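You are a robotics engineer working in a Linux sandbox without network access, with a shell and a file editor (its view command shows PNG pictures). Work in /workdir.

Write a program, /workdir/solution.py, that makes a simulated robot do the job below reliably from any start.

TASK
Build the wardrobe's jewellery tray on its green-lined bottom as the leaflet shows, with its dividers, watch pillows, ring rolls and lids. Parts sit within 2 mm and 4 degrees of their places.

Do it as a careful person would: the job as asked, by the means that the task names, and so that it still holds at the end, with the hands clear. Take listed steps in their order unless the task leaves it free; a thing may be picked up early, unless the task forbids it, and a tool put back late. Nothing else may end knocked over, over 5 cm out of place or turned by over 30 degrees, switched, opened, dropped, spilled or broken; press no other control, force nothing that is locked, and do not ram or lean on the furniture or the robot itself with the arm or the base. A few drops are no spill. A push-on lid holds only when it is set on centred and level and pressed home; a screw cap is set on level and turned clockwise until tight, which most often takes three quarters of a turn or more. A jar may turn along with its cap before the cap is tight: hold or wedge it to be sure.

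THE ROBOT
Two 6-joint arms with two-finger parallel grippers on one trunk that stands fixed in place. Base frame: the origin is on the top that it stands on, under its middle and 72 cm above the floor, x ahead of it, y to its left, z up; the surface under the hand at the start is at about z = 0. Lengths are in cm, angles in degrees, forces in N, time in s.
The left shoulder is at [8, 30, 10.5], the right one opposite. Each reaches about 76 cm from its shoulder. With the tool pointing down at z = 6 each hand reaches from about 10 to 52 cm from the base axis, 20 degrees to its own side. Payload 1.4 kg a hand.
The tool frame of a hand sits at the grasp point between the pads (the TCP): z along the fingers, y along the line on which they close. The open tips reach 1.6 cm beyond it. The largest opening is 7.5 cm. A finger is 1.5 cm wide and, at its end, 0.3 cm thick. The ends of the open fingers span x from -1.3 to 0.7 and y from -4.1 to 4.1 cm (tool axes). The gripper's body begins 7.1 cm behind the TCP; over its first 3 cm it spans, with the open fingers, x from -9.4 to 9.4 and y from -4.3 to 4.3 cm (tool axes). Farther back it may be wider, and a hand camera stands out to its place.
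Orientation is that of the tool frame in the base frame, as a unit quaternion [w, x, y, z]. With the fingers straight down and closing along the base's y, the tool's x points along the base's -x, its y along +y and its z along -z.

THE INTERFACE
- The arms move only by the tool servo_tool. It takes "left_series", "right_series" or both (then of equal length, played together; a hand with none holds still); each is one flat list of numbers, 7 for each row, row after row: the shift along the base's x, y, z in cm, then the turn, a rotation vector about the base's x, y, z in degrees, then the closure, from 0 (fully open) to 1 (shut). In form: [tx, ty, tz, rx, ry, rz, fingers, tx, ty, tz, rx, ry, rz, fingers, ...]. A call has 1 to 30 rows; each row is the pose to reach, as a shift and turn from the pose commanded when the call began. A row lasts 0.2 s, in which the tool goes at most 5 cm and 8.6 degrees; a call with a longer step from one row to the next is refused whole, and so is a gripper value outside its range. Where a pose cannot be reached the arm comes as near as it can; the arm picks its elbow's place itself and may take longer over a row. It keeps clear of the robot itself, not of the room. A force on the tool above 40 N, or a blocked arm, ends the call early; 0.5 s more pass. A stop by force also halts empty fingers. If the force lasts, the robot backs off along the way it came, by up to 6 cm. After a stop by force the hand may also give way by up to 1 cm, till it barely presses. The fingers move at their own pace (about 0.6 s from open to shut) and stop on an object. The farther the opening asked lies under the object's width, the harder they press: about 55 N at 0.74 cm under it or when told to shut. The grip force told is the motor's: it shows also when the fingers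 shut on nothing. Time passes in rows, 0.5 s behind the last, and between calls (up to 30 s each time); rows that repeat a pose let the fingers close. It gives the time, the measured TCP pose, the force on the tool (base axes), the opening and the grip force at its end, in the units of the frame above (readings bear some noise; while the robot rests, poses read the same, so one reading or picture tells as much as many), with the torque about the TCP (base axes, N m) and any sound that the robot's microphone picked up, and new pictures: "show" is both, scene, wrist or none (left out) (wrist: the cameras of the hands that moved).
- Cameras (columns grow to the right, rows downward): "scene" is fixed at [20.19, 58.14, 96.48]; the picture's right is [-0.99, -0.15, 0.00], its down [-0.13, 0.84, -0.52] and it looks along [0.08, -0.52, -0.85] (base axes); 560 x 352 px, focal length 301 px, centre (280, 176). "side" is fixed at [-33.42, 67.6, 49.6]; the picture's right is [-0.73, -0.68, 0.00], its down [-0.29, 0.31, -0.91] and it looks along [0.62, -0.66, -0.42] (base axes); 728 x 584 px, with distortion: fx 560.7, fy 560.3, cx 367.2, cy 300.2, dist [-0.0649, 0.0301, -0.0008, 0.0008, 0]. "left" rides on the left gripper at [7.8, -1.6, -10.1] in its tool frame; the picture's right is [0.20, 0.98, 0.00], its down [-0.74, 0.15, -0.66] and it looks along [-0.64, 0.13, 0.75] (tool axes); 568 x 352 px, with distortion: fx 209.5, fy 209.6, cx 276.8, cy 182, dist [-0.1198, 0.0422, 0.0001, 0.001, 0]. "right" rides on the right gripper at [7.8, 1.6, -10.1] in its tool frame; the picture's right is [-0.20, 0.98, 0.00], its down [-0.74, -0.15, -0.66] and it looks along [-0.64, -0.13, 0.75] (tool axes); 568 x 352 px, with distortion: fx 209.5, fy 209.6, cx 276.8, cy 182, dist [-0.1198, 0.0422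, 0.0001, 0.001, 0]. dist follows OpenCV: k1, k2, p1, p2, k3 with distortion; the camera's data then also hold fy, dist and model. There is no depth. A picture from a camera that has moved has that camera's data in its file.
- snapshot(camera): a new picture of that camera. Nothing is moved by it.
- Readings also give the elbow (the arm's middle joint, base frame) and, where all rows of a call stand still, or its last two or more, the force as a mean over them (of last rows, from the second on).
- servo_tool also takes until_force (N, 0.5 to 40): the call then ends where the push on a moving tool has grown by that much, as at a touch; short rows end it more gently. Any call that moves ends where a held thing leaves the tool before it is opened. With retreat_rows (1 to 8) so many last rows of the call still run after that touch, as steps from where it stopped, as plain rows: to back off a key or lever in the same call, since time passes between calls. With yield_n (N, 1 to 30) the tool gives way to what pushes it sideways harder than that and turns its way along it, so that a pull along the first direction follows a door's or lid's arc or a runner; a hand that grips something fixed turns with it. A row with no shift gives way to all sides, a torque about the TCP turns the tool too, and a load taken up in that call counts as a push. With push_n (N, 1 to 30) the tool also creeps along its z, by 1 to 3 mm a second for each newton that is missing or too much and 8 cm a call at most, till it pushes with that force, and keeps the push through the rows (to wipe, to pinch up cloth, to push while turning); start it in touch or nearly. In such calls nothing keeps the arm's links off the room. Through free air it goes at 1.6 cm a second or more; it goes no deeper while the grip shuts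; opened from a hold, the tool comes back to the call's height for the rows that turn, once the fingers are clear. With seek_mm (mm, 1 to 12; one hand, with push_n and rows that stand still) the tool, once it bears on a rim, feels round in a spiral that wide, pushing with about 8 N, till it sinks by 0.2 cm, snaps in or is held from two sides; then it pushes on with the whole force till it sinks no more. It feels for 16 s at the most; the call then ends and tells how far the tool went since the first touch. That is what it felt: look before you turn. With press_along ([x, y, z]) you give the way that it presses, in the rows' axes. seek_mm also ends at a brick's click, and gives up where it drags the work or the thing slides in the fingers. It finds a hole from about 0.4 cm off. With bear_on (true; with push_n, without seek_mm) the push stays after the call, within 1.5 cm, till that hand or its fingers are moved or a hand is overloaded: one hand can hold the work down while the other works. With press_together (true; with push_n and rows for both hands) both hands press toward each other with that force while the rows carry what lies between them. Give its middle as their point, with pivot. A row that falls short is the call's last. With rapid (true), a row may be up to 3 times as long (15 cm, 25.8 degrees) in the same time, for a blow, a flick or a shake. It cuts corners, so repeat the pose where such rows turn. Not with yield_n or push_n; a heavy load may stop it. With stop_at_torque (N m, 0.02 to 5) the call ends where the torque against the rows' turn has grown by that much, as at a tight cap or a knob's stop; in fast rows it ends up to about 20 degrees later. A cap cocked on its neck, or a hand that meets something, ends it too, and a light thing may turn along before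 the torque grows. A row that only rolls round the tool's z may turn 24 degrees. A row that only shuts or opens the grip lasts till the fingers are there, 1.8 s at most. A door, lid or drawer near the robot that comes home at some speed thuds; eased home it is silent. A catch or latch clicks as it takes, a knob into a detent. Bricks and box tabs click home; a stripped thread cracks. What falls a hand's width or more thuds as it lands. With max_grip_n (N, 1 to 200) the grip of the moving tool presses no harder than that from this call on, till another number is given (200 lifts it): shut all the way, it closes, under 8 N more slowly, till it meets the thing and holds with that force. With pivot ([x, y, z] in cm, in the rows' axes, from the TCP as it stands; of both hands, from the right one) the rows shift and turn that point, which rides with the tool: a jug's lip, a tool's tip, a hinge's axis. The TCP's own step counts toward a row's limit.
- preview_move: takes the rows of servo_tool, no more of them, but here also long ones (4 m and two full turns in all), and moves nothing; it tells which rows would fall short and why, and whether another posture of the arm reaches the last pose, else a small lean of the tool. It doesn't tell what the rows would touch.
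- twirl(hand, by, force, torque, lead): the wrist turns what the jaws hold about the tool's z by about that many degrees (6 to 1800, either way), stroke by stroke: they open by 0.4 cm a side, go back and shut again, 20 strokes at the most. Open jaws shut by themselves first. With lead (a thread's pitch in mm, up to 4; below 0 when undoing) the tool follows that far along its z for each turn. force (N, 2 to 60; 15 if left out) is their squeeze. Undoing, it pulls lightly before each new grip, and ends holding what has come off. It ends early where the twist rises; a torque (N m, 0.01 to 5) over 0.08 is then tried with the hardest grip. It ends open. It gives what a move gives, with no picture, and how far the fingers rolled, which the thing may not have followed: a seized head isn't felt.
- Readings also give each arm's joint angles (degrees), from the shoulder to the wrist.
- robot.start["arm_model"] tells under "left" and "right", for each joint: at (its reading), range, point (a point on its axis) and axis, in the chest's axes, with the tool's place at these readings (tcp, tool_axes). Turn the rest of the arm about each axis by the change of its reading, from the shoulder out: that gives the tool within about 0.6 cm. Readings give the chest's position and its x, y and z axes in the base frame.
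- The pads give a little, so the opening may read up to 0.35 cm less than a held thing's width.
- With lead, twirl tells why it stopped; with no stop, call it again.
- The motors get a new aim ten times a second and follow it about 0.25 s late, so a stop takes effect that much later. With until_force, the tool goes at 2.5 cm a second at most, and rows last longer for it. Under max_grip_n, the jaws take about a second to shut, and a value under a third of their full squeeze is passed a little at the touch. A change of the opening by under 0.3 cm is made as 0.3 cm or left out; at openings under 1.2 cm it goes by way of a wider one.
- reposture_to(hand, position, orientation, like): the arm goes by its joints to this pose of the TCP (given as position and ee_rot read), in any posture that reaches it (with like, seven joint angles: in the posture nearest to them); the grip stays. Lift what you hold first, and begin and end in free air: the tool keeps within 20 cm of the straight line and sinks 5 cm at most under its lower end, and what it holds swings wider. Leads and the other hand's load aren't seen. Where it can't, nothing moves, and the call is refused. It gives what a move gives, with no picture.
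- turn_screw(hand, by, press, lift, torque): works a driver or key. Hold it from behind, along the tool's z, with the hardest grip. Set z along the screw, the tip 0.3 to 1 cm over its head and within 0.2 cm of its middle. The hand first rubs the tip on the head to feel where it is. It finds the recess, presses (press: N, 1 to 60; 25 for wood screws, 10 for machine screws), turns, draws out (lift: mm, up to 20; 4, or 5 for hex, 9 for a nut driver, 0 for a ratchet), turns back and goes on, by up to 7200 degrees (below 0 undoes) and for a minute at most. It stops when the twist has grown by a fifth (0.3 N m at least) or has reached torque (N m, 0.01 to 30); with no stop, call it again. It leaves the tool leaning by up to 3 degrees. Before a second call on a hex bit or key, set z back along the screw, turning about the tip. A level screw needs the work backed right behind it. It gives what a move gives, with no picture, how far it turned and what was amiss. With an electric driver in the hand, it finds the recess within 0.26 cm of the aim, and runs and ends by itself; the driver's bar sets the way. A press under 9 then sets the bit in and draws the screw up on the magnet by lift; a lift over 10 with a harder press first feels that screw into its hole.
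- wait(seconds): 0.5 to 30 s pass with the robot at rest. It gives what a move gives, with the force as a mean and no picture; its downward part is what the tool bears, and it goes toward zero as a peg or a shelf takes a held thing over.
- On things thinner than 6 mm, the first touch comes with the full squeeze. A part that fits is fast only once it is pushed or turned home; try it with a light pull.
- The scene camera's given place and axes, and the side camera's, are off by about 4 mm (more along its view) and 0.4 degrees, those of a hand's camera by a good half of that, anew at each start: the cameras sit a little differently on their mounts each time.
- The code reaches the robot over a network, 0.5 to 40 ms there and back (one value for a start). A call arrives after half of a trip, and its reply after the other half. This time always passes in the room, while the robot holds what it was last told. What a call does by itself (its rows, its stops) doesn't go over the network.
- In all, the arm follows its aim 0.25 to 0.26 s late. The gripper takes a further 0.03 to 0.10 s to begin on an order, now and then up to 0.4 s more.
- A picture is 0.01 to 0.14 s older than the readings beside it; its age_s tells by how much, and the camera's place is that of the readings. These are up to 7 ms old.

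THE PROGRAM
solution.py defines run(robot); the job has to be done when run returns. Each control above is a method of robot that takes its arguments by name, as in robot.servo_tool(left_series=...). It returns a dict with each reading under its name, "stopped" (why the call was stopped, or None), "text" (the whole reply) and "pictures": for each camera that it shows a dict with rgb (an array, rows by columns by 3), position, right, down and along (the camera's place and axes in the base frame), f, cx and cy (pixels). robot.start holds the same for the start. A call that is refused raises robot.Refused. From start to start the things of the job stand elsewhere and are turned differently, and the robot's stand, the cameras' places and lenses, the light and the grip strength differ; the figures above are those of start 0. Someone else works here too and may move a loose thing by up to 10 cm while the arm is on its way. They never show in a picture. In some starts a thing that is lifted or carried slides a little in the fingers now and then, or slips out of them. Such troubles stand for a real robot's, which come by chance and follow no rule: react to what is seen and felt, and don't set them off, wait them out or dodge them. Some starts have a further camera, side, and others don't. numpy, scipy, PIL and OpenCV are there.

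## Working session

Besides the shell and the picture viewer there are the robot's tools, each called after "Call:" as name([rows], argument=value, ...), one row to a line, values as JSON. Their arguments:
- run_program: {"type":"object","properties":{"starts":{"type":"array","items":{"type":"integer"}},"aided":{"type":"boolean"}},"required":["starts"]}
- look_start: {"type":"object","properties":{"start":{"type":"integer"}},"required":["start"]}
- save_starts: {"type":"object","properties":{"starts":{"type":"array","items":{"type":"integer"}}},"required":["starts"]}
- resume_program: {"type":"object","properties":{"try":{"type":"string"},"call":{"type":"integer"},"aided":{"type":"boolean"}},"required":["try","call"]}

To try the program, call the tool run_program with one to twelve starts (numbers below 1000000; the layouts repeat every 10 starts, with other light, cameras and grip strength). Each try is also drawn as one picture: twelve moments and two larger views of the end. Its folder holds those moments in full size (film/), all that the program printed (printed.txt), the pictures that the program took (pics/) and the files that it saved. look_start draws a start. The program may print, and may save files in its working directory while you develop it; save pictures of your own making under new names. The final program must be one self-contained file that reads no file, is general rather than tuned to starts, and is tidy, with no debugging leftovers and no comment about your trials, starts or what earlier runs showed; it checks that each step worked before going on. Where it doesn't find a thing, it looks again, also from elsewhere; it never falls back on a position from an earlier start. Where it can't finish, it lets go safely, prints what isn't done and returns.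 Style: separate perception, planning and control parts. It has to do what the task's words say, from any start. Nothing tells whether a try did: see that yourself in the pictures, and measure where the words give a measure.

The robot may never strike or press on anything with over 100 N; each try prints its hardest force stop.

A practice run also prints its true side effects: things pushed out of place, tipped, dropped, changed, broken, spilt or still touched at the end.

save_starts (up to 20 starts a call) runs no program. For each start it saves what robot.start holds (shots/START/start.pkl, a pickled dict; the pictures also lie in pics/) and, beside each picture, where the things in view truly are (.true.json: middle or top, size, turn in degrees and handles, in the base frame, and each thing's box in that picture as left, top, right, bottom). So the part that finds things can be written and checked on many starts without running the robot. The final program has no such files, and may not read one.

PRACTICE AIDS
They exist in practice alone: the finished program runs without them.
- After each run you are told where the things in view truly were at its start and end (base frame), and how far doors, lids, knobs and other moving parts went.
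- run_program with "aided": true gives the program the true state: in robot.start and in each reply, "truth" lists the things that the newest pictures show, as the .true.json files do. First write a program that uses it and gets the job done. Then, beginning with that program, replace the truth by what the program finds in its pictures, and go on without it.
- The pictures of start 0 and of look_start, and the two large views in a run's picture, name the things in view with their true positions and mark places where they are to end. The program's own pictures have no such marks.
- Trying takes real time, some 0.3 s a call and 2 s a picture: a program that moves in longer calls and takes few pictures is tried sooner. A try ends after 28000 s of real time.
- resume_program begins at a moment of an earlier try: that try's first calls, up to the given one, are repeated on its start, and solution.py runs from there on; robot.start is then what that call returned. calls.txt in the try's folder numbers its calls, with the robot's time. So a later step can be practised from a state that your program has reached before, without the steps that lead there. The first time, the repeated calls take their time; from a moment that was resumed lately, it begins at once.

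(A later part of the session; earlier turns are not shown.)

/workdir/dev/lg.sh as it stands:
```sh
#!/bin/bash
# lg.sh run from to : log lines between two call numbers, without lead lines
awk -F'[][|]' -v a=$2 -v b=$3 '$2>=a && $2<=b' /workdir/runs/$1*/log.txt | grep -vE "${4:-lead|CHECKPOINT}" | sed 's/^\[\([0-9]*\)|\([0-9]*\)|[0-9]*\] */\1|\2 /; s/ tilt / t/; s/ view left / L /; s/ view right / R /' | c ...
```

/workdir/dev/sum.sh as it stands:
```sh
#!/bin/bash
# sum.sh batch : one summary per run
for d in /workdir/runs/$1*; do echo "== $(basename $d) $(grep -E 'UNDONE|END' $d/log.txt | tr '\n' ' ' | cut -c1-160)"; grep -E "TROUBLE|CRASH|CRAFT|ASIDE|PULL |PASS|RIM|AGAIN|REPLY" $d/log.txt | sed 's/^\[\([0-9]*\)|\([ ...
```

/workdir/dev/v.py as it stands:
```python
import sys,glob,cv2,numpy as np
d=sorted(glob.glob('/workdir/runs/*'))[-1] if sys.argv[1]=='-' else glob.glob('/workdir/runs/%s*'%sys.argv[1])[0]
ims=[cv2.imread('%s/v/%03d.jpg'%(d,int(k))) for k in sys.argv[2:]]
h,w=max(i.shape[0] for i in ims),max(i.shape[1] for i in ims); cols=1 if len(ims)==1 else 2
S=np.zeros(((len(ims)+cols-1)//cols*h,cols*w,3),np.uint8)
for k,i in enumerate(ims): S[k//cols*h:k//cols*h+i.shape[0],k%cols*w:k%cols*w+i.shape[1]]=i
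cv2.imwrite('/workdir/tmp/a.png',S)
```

Call:
run_program(starts=[110,112,114,116,119,124,117], aided=true)

```text
start 110: the program ran to its end; ended at 1829 s after 737 calls; force stops 0; side effects: jewel lid1 is still touched; picture: runs/033_start110/film.png
truly, at the start (base frame, cm): lined tray bottom middle [24.9, -1.6, 1.2], turned -160.0 degrees; long tray wall middle [22.2, 34.3, 3.2], turned -83.0 degrees; short tray wall middle [27.6, -24.2, 3.2], turned -179.0 degrees; long divider middle [31.1, 35.4, 2.7], turned -83.0 degrees; short divider middle [27.7, -33.2, 2.7], turned 1.0 degrees; watch pillow middle [55.3, 31.2, 1.9], turned -100.0 degrees; ring roll middle [29.1, -53.5, 1.6], turned -97.0 degrees; cell lid middle [42.7, -24.0, 1.3], turned -95.0 degrees; long tray wall middle [26.6, 34.9, 3.2], turned 97.0 degrees; short tray wall middle [27.6, -28.7, 3.2], turned 1.0 degrees; long divider middle [35.6, 36.0, 2.7], turned -83.0 degrees; short divider middle [27.7, -37.7, 2.7], turned 1.0 degrees; watch pillow middle [53.1, 7.4, 1.9], turned 46.0 degrees; ring roll middle [34.7, -51.8, 1.6], turned -85.0 degrees; cell lid middle [41.3, -45.9, 1.3], turned 100.0 degrees; long board holder middle [28.9, 35.1, 1.1], turned -83.0 degrees
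truly, at the end (base frame, cm): lined tray bottom middle [24.9, -1.6, 1.2], turned -160.0 degrees; long tray wall middle [21.8, 6.7, 3.5], turned -160.0 degrees; short tray wall middle [13.3, -5.9, 3.5], turned -70.0 degrees; long divider middle [25.9, -4.3, 3.0], turned -160.0 degrees; short divider middle [21.0, -3.0, 3.0], turned 110.0 degrees; watch pillow middle [32.6, 1.2, 3.1], turned 20.0 degrees; ring roll middle [25.4, -2.8, 2.8], turned 20.0 degrees; cell lid middle [18.3, -50.1, 21.3], turned 110.0 degrees; long tray wall middle [28.0, -10.0, 3.5], turned 20.0 degrees; short tray wall middle [36.5, 2.7, 3.5], turned 110.0 degrees; long divider middle [23.9, 1.2, 3.0], turned -160.0 degrees; short divider middle [28.8, -0.1, 3.0], turned 110.0 degrees; watch pillow middle [17.2, -4.4, 3.1], turned -160.0 degrees; ring roll middle [24.4, -0.5, 2.8], turned 20.0 degrees; cell lid middle [41.3, -45.9, 1.3], turned 100.0 degrees; long board holder middle [28.8, 35.1, 1.1], turned -83.0 degrees
Trouble: the long wall does not go in.
Trouble: a ring roll does not lie in its place.
Trouble: the lid does not go in.
Trouble: the lid has shifted in the fingers.
Trouble: the lid has shifted in the fingers.
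Trouble: the lid has shifted in the fingers.
Trouble: the lid has shifted in the fingers.
Trouble: the lid has shifted in the fingers.
undone ['lid', 'lid'] troubles 7

start 112: the program ran to its end; ended at 751 s after 269 calls; force stops 0; side effects: none; picture: runs/033_start112/film.png
truly, at the start (base frame, cm): lined tray bottom middle [31.7, 13.2, 1.2], turned -93.0 degrees; long tray wall middle [15.1, 46.5, 2.3], turned -77.0 degrees; short tray wall middle [26.5, -7.1, 3.2], turned 180.0 degrees; long divider middle [36.6, 50.1, 2.7], turned -89.0 degrees; short divider middle [26.5, -16.1, 2.7], turned 0.0 degrees; watch pillow middle [62.9, 34.3, 1.9], turned 74.0 degrees; ring roll middle [12.5, 10.3, 1.6], turned -11.0 degrees; cell lid middle [55.6, 21.5, 1.3], turned -67.0 degrees; long tray wall middle [32.1, 50.0, 3.2], turned 91.0 degrees; short tray wall middle [26.5, -11.6, 3.2], turned 0.0 degrees; long divider middle [41.1, 50.2, 2.7], turned -89.0 degrees; short divider middle [26.5, -20.6, 2.7], turned 0.0 degrees; watch pillow middle [47.8, 32.7, 1.9], turned -19.0 degrees; ring roll middle [20.8, -29.8, 1.6], turned -95.0 degrees; cell lid middle [57.0, 9.9, 1.3], turned 91.0 degrees; long board holder middle [34.4, 50.0, 1.1], turned -89.0 degrees
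truly, at the end (base frame, cm): lined tray bottom middle [31.7, 13.2, 1.2], turned -93.0 degrees; long tray wall middle [40.6, 12.7, 3.5], turned 86.0 degrees; short tray wall middle [26.5, -7.1, 3.2], turned 180.0 degrees; long divider middle [36.7, 50.0, 2.7], turned -88.0 degrees; short divider middle [26.5, -16.1, 2.7], turned 0.0 degrees; watch pillow middle [62.9, 34.3, 1.9], turned 74.0 degrees; ring roll middle [9.8, -1.2, 1.6], turned -12.0 degrees; cell lid middle [55.6, 21.5, 1.3], turned -67.0 degrees; long tray wall middle [33.9, 49.2, 2.7], turned 92.0 degrees; short tray wall middle [26.5, -11.6, 3.2], turned 0.0 degrees; long divider middle [41.2, 50.2, 2.7], turned -88.0 degrees; short divider middle [26.5, -20.6, 2.7], turned 0.0 degrees; watch pillow middle [42.3, -15.0, 1.9], turned 0.0 degrees; ring roll middle [20.8, -29.8, 1.6], turned -95.0 degrees; cell lid middle [57.0, 9.9, 1.3], turned 91.0 degrees; long board holder middle [34.5, 50.0, 1.1], turned -88.0 degrees
Trouble: the left arm was stopped: stopped in row 8 (left hand): the held thing left the tool; the commanded pose is now the measured one.
Trouble: a long wall is missing.
Trouble: the long wall is not where it was.
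Trouble: a long wall is missing.
Trouble: the long wall is not where it was.
Trouble: the fingers missed the long wall.
Trouble: a long wall is missing.
undone ['long wall', 'short wall', 'short wall', 'long divider', 'long divider', 'short divider', 'short divider', 'ring roll', 'ring roll', 'watch pillow', 'watch pillow', 'lid', 'lid'] troubles 7

start 114: the program ran to its end; ended at 1300 s after 565 calls; force stops 0; side effects: none; picture: runs/033_start114/film.png
truly, at the start (base frame, cm): lined tray bottom middle [48.2, 24.6, 1.2], turned -169.0 degrees; long tray wall middle [14.0, 55.0, 3.2], turned -85.0 degrees; short tray wall middle [30.7, 2.2, 3.2], turned 176.0 degrees; long divider middle [23.0, 55.7, 2.7], turned -85.0 degrees; short divider middle [30.0, -6.7, 2.7], turned -4.0 degrees; watch pillow middle [37.9, 64.1, 1.9], turned 127.0 degrees; ring roll middle [28.4, -19.5, 1.6], turned 148.0 degrees; cell lid middle [14.1, 1.4, 1.3], turned 105.0 degrees; long tray wall middle [18.5, 55.3, 3.2], turned 95.0 degrees; short tray wall middle [30.3, -2.2, 3.2], turned -4.0 degrees; long divider middle [27.5, 56.1, 2.7], turned -85.0 degrees; short divider middle [29.7, -11.2, 2.7], turned -4.0 degrees; watch pillow middle [15.2, 19.8, 1.9], turned 97.0 degrees; ring roll middle [31.5, -27.4, 1.6], turned 20.0 degrees; cell lid middle [42.8, -10.1, 1.3], turned -93.0 degrees; leaflet middle [59.9, -10.0, 11.8], turned -90.0 degrees
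truly, at the end (base frame, cm): lined tray bottom middle [41.5, 21.2, 1.2], turned -170.0 degrees; long tray wall middle [39.9, 30.0, 3.5], turned -170.0 degrees; short tray wall middle [53.7, 23.3, 3.5], turned 100.0 degrees; long divider middle [41.0, 24.0, 3.0], turned -170.0 degrees; short divider middle [37.3, 20.4, 3.0], turned -80.0 degrees; watch pillow middle [33.4, 19.6, 3.1], turned -170.0 degrees; ring roll middle [41.2, 22.3, 2.8], turned -170.0 degrees; cell lid middle [40.4, 26.9, 5.5], turned 10.0 degrees; long tray wall middle [43.0, 12.4, 3.5], turned 10.0 degrees; short tray wall middle [29.2, 19.0, 3.5], turned -80.0 degrees; long divider middle [42.0, 18.3, 3.0], turned -170.0 degrees; short divider middle [45.6, 21.9, 3.0], turned -80.0 degrees; watch pillow middle [49.6, 22.6, 3.1], turned -170.0 degrees; ring roll middle [41.8, 19.8, 2.8], turned 10.0 degrees; cell lid middle [42.4, 15.5, 5.5], turned 10.0 degrees; long board holder middle [20.6, 55.5, 1.1], turned -85.0 degrees
undone [] troubles 0

start 116: the program ran to its end; ended at 1403 s after 582 calls; force stops 0; side effects: none; picture: runs/033_start116/film.png
truly, at the start (base frame, cm): lined tray bottom middle [33.1, 22.5, 1.2], turned -90.0 degrees; long tray wall middle [4.0, 63.7, 0.6], turned -107.0 degrees; short tray wall middle [18.2, -0.2, 3.2], turned -162.0 degrees; long divider middle [17.1, 53.4, 2.7], turned -113.0 degrees; short divider middle [20.9, -8.8, 2.7], turned 18.0 degrees; watch pillow middle [51.7, 55.1, 1.9], turned 94.0 degrees; ring roll middle [7.6, 14.4, 1.6], turned -151.0 degrees; cell lid middle [44.7, 2.5, 1.3], turned -92.0 degrees; long tray wall middle [13.0, 55.2, 3.2], turned 67.0 degrees; short tray wall middle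 [19.6, -4.5, 3.2], turned 18.0 degrees; long divider middle [21.3, 51.7, 2.7], turned -113.0 degrees; short divider middle [22.3, -13.1, 2.7], turned 18.0 degrees; watch pillow middle [49.8, 42.2, 1.9], turned 2.0 degrees; ring roll middle [40.4, -23.4, 1.6], turned -69.0 degrees; cell lid middle [36.0, -8.7, 1.3], turned -77.0 degrees; short board holder middle [20.2, -6.7, 1.1], turned -72.0 degrees
truly, at the end (base frame, cm): lined tray bottom middle [33.1, 22.6, 1.2], turned -90.0 degrees; long tray wall middle [36.0, 52.1, 2.3], turned 51.0 degrees; short tray wall middle [18.2, -0.2, 3.2], turned -162.0 degrees; long divider middle [17.2, 53.4, 2.7], turned -113.0 degrees; short divider middle [20.9, -8.8, 2.7], turned 18.0 degrees; watch pillow middle [51.7, 55.1, 1.9], turned 94.0 degrees; ring roll middle [32.2, 60.4, 1.3], turned 44.0 degrees; cell lid middle [44.7, 2.5, 1.3], turned -92.0 degrees; long tray wall middle [24.2, 22.6, 3.5], turned -90.0 degrees; short tray wall middle [19.6, -4.5, 3.2], turned 18.0 degrees; long divider middle [21.3, 51.7, 2.7], turned -113.0 degrees; short divider middle [22.3, -13.1, 2.7], turned 18.0 degrees; watch pillow middle [43.6, 42.5, 1.9], turned 28.0 degrees; ring roll middle [40.4, -23.4, 1.6], turned -69.0 degrees; cell lid middle [36.0, -8.7, 1.3], turned -77.0 degrees; long board holder middle [15.1, 54.3, 1.1], turned -113.0 degrees
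Trouble: the long wall does not go in.
Trouble: the long wall does not go in.
Trouble: the long wall does not go in.
Trouble: the long wall does not go in.
Trouble: the long wall does not go in.
Trouble: the long wall does not go in.
Trouble: the long wall does not go in.
undone ['long wall', 'short wall', 'short wall', 'long divider', 'long divider', 'short divider', 'short divider', 'ring roll', 'ring roll', 'watch pillow', 'watch pillow', 'lid', 'lid'] troubles 7

start 119: the program ran to its end; ended at 1285 s after 549 calls; force stops 0; side effects: none; picture: runs/033_start119/film.png
truly, at the start (base frame, cm): lined tray bottom middle [29.0, 20.0, 1.2], turned 10.0 degrees; long tray wall middle [18.8, 54.4, 3.2], turned -86.0 degrees; short tray wall middle [23.7, -7.1, 3.2], turned 158.0 degrees; long divider middle [27.8, 55.1, 2.7], turned -86.0 degrees; short divider middle [20.2, -15.4, 2.7], turned -22.0 degrees; watch pillow middle [44.2, 57.1, 1.9], turned 3.0 degrees; ring roll middle [23.7, -33.7, 1.6], turned -156.0 degrees; cell lid middle [38.7, -2.1, 1.3], turned -90.0 degrees; long tray wall middle [1.6, 49.1, 2.3], turned 73.0 degrees; short tray wall middle [21.9, -11.2, 3.2], turned -22.0 degrees; long divider middle [32.3, 55.4, 2.7], turned -86.0 degrees; short divider middle [18.5, -19.6, 2.7], turned -22.0 degrees; watch pillow middle [49.4, 38.7, 1.9], turned 69.0 degrees; ring roll middle [36.7, -23.7, 1.6], turned 46.0 degrees; cell lid middle [38.6, -12.0, 1.3], turned -92.0 degrees; leaflet middle [56.3, -17.4, 11.8], turned -93.0 degrees
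truly, at the end (base frame, cm): lined tray bottom middle [29.0, 20.0, 1.2], turned 10.0 degrees; long tray wall middle [30.5, 11.2, 3.5], turned 10.0 degrees; short tray wall middle [41.2, 22.3, 3.5], turned 100.0 degrees; long divider middle [29.4, 17.2, 3.0], turned -170.0 degrees; short divider middle [24.8, 19.3, 3.0], turned -80.0 degrees; watch pillow middle [37.1, 21.6, 3.1], turned 10.0 degrees; ring roll middle [28.6, 21.3, 2.8], turned 10.0 degrees; cell lid middle [27.9, 25.7, 5.5], turned -170.0 degrees; long tray wall middle [27.3, 28.7, 3.5], turned -170.0 degrees; short tray wall middle [16.7, 17.8, 3.5], turned -80.0 degrees; long divider middle [28.4, 22.9, 3.0], turned -170.0 degrees; short divider middle [33.1, 20.8, 3.0], turned -80.0 degrees; watch pillow middle [20.8, 18.5, 3.1], turned 10.0 degrees; ring roll middle [29.2, 18.8, 2.8], turned -170.0 degrees; cell lid middle [29.9, 14.3, 5.5], turned 10.0 degrees; long board holder middle [25.5, 54.8, 1.1], turned -85.0 degrees
truly, parts that move: brown sample box right lid wing turns from 90 (shut) to 0 (open) degrees: 0 at the start, 0 to 0 on the way, 0 at the end
undone [] troubles 0

start 124: the program ran to its end; ended at 1235 s after 537 calls; force stops 0; side effects: none; picture: runs/033_start124/film.png
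truly, at the start (base frame, cm): lined tray bottom middle [48.2, 24.6, 1.2], turned -169.0 degrees; long tray wall middle [14.0, 55.0, 3.2], turned -85.0 degrees; short tray wall middle [30.7, 2.2, 3.2], turned 176.0 degrees; long divider middle [23.0, 55.7, 2.7], turned -85.0 degrees; short divider middle [30.0, -6.7, 2.7], turned -4.0 degrees; watch pillow middle [37.9, 64.1, 1.9], turned 127.0 degrees; ring roll middle [28.4, -19.5, 1.6], turned 148.0 degrees; cell lid middle [14.1, 1.4, 1.3], turned 105.0 degrees; long tray wall middle [18.5, 55.3, 3.2], turned 95.0 degrees; short tray wall middle [30.3, -2.2, 3.2], turned -4.0 degrees; long divider middle [27.5, 56.1, 2.7], turned -85.0 degrees; short divider middle [29.7, -11.2, 2.7], turned -4.0 degrees; watch pillow middle [15.2, 19.8, 1.9], turned 97.0 degrees; ring roll middle [31.5, -27.4, 1.6], turned 20.0 degrees; cell lid middle [42.8, -10.1, 1.3], turned -93.0 degrees; leaflet middle [59.9, -10.0, 11.8], turned -90.0 degrees
truly, at the end (base frame, cm): lined tray bottom middle [41.3, 21.3, 1.2], turned -170.0 degrees; long tray wall middle [39.8, 30.0, 3.5], turned -170.0 degrees; short tray wall middle [53.6, 23.4, 3.5], turned 100.0 degrees; long divider middle [40.8, 24.2, 3.0], turned -170.0 degrees; short divider middle [37.2, 20.6, 3.0], turned -80.0 degrees; watch pillow middle [33.2, 19.8, 3.1], turned -170.0 degrees; ring roll middle [41.2, 22.5, 2.8], turned -170.0 degrees; cell lid middle [40.3, 27.0, 5.5], turned -170.0 degrees; long tray wall middle [42.8, 12.5, 3.5], turned 10.0 degrees; short tray wall middle [29.1, 19.2, 3.5], turned -80.0 degrees; long divider middle [41.8, 18.4, 3.0], turned -170.0 degrees; short divider middle [45.5, 22.0, 3.0], turned -80.0 degrees; watch pillow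 middle [49.4, 22.7, 3.1], turned 10.0 degrees; ring roll middle [41.6, 20.0, 2.8], turned -170.0 degrees; cell lid middle [42.4, 15.5, 5.5], turned 10.0 degrees; long board holder middle [20.7, 55.5, 1.1], turned -85.0 degrees
truly, parts that move: brown sample box right lid wing turns from 90 (shut) to 0 (open) degrees: 0 at the start, 0 to 0 on the way, 0 at the end
undone [] troubles 0

start 117: the program ran to its end; ended at 1314 s after 566 calls; force stops 0; side effects: none; picture: runs/033_start117/film.png
truly, at the start (base frame, cm): lined tray bottom middle [40.6, 27.2, 1.2], turned 5.0 degrees; long tray wall middle [24.4, 55.3, 3.2], turned -91.0 degrees; short tray wall middle [30.1, 2.6, 3.2], turned -177.0 degrees; long divider middle [33.4, 55.2, 2.7], turned -91.0 degrees; short divider middle [30.5, -6.4, 2.7], turned 3.0 degrees; watch pillow middle [47.4, 43.9, 1.9], turned -162.0 degrees; ring roll middle [12.5, 7.3, 1.6], turned -129.0 degrees; cell lid middle [43.5, 3.0, 1.3], turned -90.0 degrees; long tray wall middle [4.4, 46.9, 2.3], turned 143.0 degrees; short tray wall middle [30.3, -1.9, 3.2], turned 3.0 degrees; long divider middle [37.9, 55.1, 2.7], turned -91.0 degrees; short divider middle [30.7, -10.9, 2.7], turned 3.0 degrees; watch pillow middle [57.0, 56.4, 1.9], turned -31.0 degrees; ring roll middle [28.3, -30.1, 1.6], turned -122.0 degrees; cell lid middle [34.6, -21.2, 1.3], turned -179.0 degrees; long board holder middle [31.2, 55.2, 1.1], turned -91.0 degrees
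truly, at the end (base frame, cm): lined tray bottom middle [40.6, 27.2, 1.2], turned 5.0 degrees; long tray wall middle [39.8, 36.1, 3.5], turned -175.0 degrees; short tray wall middle [28.3, 26.1, 3.5], turned -85.0 degrees; long divider middle [40.4, 30.1, 3.0], turned -175.0 degrees; short divider middle [36.4, 26.8, 3.0], turned -85.0 degrees; watch pillow middle [32.5, 26.6, 3.1], turned -175.0 degrees; ring roll middle [40.4, 28.5, 2.8], turned 5.0 degrees; cell lid middle [40.2, 33.0, 5.5], turned -175.0 degrees; long tray wall middle [41.4, 18.3, 3.5], turned 5.0 degrees; short tray wall middle [53.0, 28.4, 3.5], turned 95.0 degrees; long divider middle [40.9, 24.3, 3.0], turned -175.0 degrees; short divider middle [44.8, 27.6, 3.0], turned -85.0 degrees; watch pillow middle [48.9, 28.0, 3.1], turned -175.0 degrees; ring roll middle [40.7, 25.9, 2.8], turned 5.0 degrees; cell lid middle [41.2, 21.5, 5.5], turned 6.0 degrees; long board holder middle [31.2, 55.2, 1.1], turned -90.0 degrees
undone [] troubles 0
```

```bash
cd /workdir && dev/sum.sh 033 40 | cut -c1-2200
```

```text
== 033_start110 [737|295|1829] UNDONE lid lid [737|295|1829] END 2918s 
70|31 CRAFTED ring roll 49.06 47.98 1.24 0.00;81|35 REPLY stopped in row 18 (left hand): the held thing left the tool; the commanded pose is now the measure;81|35 TROUBLE the left arm was stopped: stopped in row 18 (left hand): the held thing left the tool; the comma;81|35 CRAFT FAILED ^^^^^^^^^^^^^;116|49 start_far_end 0 0.55 0.21 AGAIN;143|60 start_near_end 0 0.03 -0.77 AGAIN;150|63 start_near_end 1 -0.03 -0.71 AGAIN;157|66 start_near_end 2 -0.01 -0.72 AGAIN;164|69 start_near_end 3 -0.00 -0.66 AGAIN;171|72 start_near_end 4 -0.00 -0.69 AGAIN;171|72 TROUBLE the long wall does not go in;192|81 start_near_end 0 -0.01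 -0.82 AGAIN;199|84 start_near_end 1 -0.01 -0.77 AGAIN;206|87 start_near_end 2 -0.02 -0.79 AGAIN;326|132 push_home 0 4.57 4.31 AGAIN;462|185 ASIDE ring roll;479|192 PASS 39.64 -12.68 21.90 stand;533|213 TROUBLE a ring roll does not lie in its place;632|253 lower 0 1.40 AGAIN;639|256 lower 1 1.02 AGAIN;646|259 lower 2 1.65 AGAIN;653|262 lower 3 0.93 AGAIN;660|265 lower 4 0.99 AGAIN;660|265 TROUBLE the lid does not go in;684|274 TROUBLE the lid has shifted in the fingers;697|279 ASIDE lid;699|280 TROUBLE the lid has shifted in the fingers;713|285 ASIDE lid;715|286 TROUBLE the lid has shifted in the fingers;727|291 ASIDE lid;729|292 TROUBLE the lid has shifted in the fingers;732|292 ASIDE lid;734|293 TROUBLE the lid has shifted in the fingers;
== 033_start112 [269|110|751] UNDONE long wall short wall short wall long divider long divider short divider short divider ring roll ring roll watch pillow watch pillow lid lid
51|23 CRAFTED ring roll 10.17 -1.13 1.63 1.00;78|32 CRAFTED watch pillow 42.78 -15.04 1.86 1.00;86|35 REPLY stopped in row 8 (left hand): the held thing left the tool; the commanded pose is now the measured;86|35 TROUBLE the left arm was stopped: stopped in row 8 (left hand): the held thing left the tool; the comman;147|59 TROUBLE a long wall is missing;162|65 TROUBLE the long wall is not where it was;192|78 TROUBLE a long wall is missing;207|84 TROUBLE the long wall is not where it was;232|95 TROUBLE the fingers missed the long wall;263|108 TROUBLE a long wall is missing;
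== 033_start114 [565|227|1300] UNDONE [565|227|1300] END 2115s 
41|20 CRAFTED lid 29.88 26.28 1.34;136|58 ASIDE lid;144|61 PULL 48.37 24.20 1.12;224|95 push_home 0 4.56 4.31 AGAIN;345|143 lower 0 3.50 AGAIN;401|165 lower 0 2.86 AGAIN;
== 033_start116 [582|236|1403] UNDONE long wall short wall short wall long divider long divider short divider short divider ring roll ring roll watch pillow watch pillow lid li
52|22 CRAFTED ring roll 32.33 60.93 1.41 1.00;80|31 CRAFTED watch pillow 43.65 43.16 1.98 1.00;120|46 PASS 31.83 -6.96 13.73 stand;135|51 PASS 38.82 -13.11 16.40 stand;184|70 start_near_end 0 0.09 -0.67 AGAIN;191|73 start_near_end 1 0.07 -0.70 AGAIN;198|76 start_near_end 2 0.08 -0.60 AGAIN;205|79 start_near_end 3 0.07 -0.71 AGAIN;212|82 start_near_end 4 0.08 -0.63 AGAIN;212|82 TROUBLE the long wall does not go in;234|91 start_near_end 0 0.07 -0.69 AGAIN;241|94 start_near_end 1 0.07 -0.60 AGAIN;248|97 start_near_end 2 0.08 -0.63 AGAIN;255|100 start_near_end 3 0.08 -0.65 AGAIN;262|103 start_near_end 4 0.09 -0.62 AGAIN;262|103 TROUBLE the long wall does not go in;275|108 ASIDE long wall;303|120 start_near_end 0 0.01 -0.73 AGAIN;310|123 start_near_end 1 0.01 -0.77 AGAIN;317|126 start_near_end 2 0.01 -0.84 AGAIN;324|129 start_near_end 3 0.01 -0.78 AGAIN;331|132 start_near_end 4 -0.02 -0.82 AGAIN;331|132 TROUBLE the long wall does not go in;353|141 start_near_end 0 0.00 -0.79 AGAIN;360|144 start_near_end 1 -0.00 -0.80 AGAIN;367|147 start_near_end 2 -0.03 -0.85 AGAIN;374|150 start_near_end 3 -0.00 -0.82 AGAIN;381|153 start_near_end 4 -0.01 -0.82 AGAIN;381|153 TROUBLE the long wall does not go in;394|158 ASIDE long wall;422|170 start_near_end 0 0.00 -0.79 AGAIN;429|173 start_near_end 1 0.00 -0.77 AGAIN;436|176 start_near_end 2 -0.00 -0.78 AGAIN;443|179 start_near_end 3 0.01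 -0.76 AGAIN;450|182 start_near_end 4 0.03 -0.68 AGAIN;450|182 TROUBLE the long wall does not go in;472|191 start_near_end 0 0.01 -0.76 AGAIN;479|194 start_near_end 1 0.00 -0.77 AGAIN;486|197 start_near_end 2 0.01 -0.88 AGAIN;493|200 start_near_end 3 0.03 -0.74 AGAIN;
== 033_start117 [566|224|1314] UNDONE [566|224|1314] END 2092s 
39|20 CRAFTED lid 23.26 26.36 1.37;106|47 start_far_end 0 0.38 0.15 AGAIN;153|65 ASIDE lid;231|96 push_home 0 4.50 4.33 AGAIN;260|108 push_home 0 4.49 4.28 AGAIN;
== 033_start119 [549|219|1285] UNDONE [549|219|1285] END 2039s 
25|14 TROUBLE the ring roll is not where it was;25|14 CRAFT FAILED ^^^^^^^^^^;232|95 RIM 1.60 0.97;232|95 start_far_end 0 1.91 0.01 AGAIN;295|121 push_home 0 4.53 4.34 AGAIN;
== 033_start124 [537|215|1235] UNDONE [537|215|1235] END 1908s 
42|21 CRAFTED ring roll 29.21 21.97 1.68;133|58 ASIDE ring roll;142|61 PULL 47.79 24.88 1.08;
```

```bash
cd /workdir && dev/lg.sh 033_start116 80 186 "lead|CHECK" 170 | head -70; python dev/v.py 033_start116 43 47 55 66 69 70
```

```text
80|31 sift 5
80|31 sift 5
80|31 FOUND lwa(13,56,3.2) lwa(4,64,0.6)~ swa(18,0,3.1) swa(20,-4,3.1) ldi(17,54,2.8) ldi(21,52,2.8) sdi(23,-13,2.7) sdi(21,-8,2.7) rro(41,-23,1.5) rro(32,61,1.4) wpi(44,
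80|31 CRAFTED watch pillow 43.65 43.16 1.98 1.00
82|31 PREVIEW True
82|31 TAKE long wall left 12.98 55.72 3.23 fit t0 at -6.40 0.00 4.00
84|32 L lwa  121/0.83,16/0.82 moved 0.03 0.1 T(0.0 -0.5 -0.0 t0) |
86|33 L lwa  141/0.64,24/0.77 133/0.63,21/0.73 moved 0.01 0.1 T(0.0 -0.5 -0.0 t0) |
88|34 L lwa  135/0.62,24/0.78 134/0.63,24/0.79 moved 0.01 0.1 T(0.0 -0.5 -0.0 t0) |
89|34 gripped 1.15
91|35 L lwa H 71/0.87,21/0.87 moved 0.03 0.1 T(0.1 -0.6 -0.0 t1) |
94|36 L lwa H 48/0.81,14/0.89 moved 0.02 0.0 T(-0.2 -0.5 -0.0 t1) |
96|37 L lwa H 45/0.84,12/0.85 moved 0.00 0.0 T(-0.1 -0.6 -0.0 t2) |
98|38 L lwa H 43/0.83,12/0.88 moved 0.00 0.0 T(-0.1 -0.5 -0.1 t3) |
100|39 L lwa H 43/0.91,11/0.88 moved 0.01 0.0 T(-0.2 -0.5 -0.0 t3) |
100|39 start_near_end 0 0.67 -0.11 ok
103|40 L lwa H 44/0.88,12/0.88 moved 0.01 0.1 T(-0.2 -0.6 -0.1 t0) |
103|40 start_far_end 0 0.89 0.81 ok
105|41 L lwa H 44/0.86,12/0.78 moved 0.01 0.0 T(-0.2 -0.6 -0.0 t0) |
105|41 push_home 0 0.89 0.87 ok
105|41 RELEASE long wall -0.03 -0.05 0.02 -0.26 0.08 0.07
111|42 L lwa  131/0.96,14/0.93 moved 0.02 0.1 T(-0.2 -0.6 -0.0 t0) |
111|42 PLACED lwa 0.00 ok;
111|42 TAKE long wall left 3.95 64.21 0.65 pass t0 at 4.50 1.07 2.25
113|43 L lwa  151/0.95,45/0.89 moved 0.06 0.1 T(0.1 -0.5 -0.1 t90) |
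115|44 L lwa  180/0.98,75/0.98 moved 0.03 0.1 T(0.1 -0.5 -0.1 t90) |
117|45 L lwa  185/0.95,46/0.86 moved 0.01 0.1 T(0.0 -0.5 -0.1 t90) |
118|45 gripped 4.45
120|46 L lwa H 131/0.97,42/0.92 moved 0.00 0.1 T(0.2 -0.5 -0.1 t90) |
120|46 PASS 31.83 -6.96 13.73 stand
124|47 L lwa H 38/0.87,8/0.64 moved 0.02 0.0 T(-0.2 -0.6 0.0 t167) |
126|48 R lwa H 83/0.77,4/1.00 moved 0.02 0.1 T(-0.2 -0.6 0.0 t167) |
128|49 R lwa H 88/0.80,4/0.99 moved 0.02 0.0 T(-0.3 -0.6 0.0 t167) |
130|50 R lwa H 88/0.78,4/0.99 moved 0.02 0.1 T(-0.3 -0.6 0.0 t167) | sho0.5
131|50 gripped 1.15
134|51 R lwa H 63/0.92,4/0.98 moved 0.04 0.1 T(-0.3 -0.6 0.1 t167) |
135|51 PASS 38.82 -13.11 16.40 stand
138|52 R lwa H 54/0.72,4/0.98 moved 0.01 0.0 T(-0.3 -0.5 0.1 t157) |
141|53 L lwa H 45/0.90,2/1.00 moved 0.04 0.1 T(-0.3 -0.5 0.1 t157) | sho0.6
143|54 L lwa H 59/0.93,3/0.99 moved 0.03 0.1 T(-0.3 -0.6 0.1 t157) |
145|55 L lwa H 56/0.94,3/1.00 moved 0.01 0.1 T(-0.3 -0.6 0.1 t157) |
147|56 L lwa H 47/0.91,4/1.00 moved 0.02 0.0 T(-0.2 -0.6 0.0 t157) |
149|57 L lwa H 41/0.93,4/0.99 moved 0.01 0.0 T(-0.2 -0.6 0.0 t157) | sho0.5
150|57 gripped 1.15
153|58 L lwa H 31/0.90,4/1.00 moved 0.03 0.2 T(-0.3 -0.6 0.0 t157) | sho0.6
155|58 STAND 36.97 56.95 0.00 -104.67
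158|59 L lwa H 31/0.95,4/1.00 moved 0.03 0.1 T(-0.1 -0.6 -0.1 t178) |
160|60 L lwa H 31/0.90,4/0.95 moved 0.02 0.0 T(0.0 -0.7 -0.0 t179) |
164|61 L lwa  57/0.89,0/0.98 moved 0.10 0.4 T(0.0 -0.7 0.0 t180) |
164|61 TAKE long wall left 37.48 56.88 2.27 fit t0 at 6.40 0.00 4.00
166|62 L lwa  126/0.78,18/0.73 moved 0.05 0.3 T(0.0 -0.6 0.0 t180) | rro0.5
168|63 L lwa  133/0.79,19/0.83 moved 0.01 0.1 T(0.0 -0.6 -0.0 t180) |
170|64 L lwa  123/0.79,19/0.84 moved 0.01 0.1 T(0.0 -0.6 -0.0 t180) |
172|65 L lwa  118/0.76,17/0.76 moved 0.01 0.0 T(0.0 -0.6 -0.0 t180) |
173|65 gripped 1.15
175|66 L lwa H 73/0.91,18/0.85 moved 0.05 0.2 T(0.0 -0.6 -0.1 t179) |
178|67 L lwa H 52/0.88,15/0.91 moved 0.03 0.1 T(-0.1 -0.7 0.0 t178) |
180|68 L lwa H 51/0.90,14/0.91 moved 0.02 0.1 T(-0.1 -0.6 0.0 t177) |
182|69 L lwa H 51/0.91,14/0.93 moved 0.01 0.1 T(-0.1 -0.6 0.1 t177) |
184|70 L lwa H 51/0.94,14/0.92 moved 0.00 0.0 T(-0.2 -0.7 -0.0 t177) |
184|70 start_near_end 0 0.09 -0.67 AGAIN
186|71 L lwa H 62/0.93,14/0.97 moved 0.01 0.0 T(-0.2 -0.7 -0.0 t177) |
```

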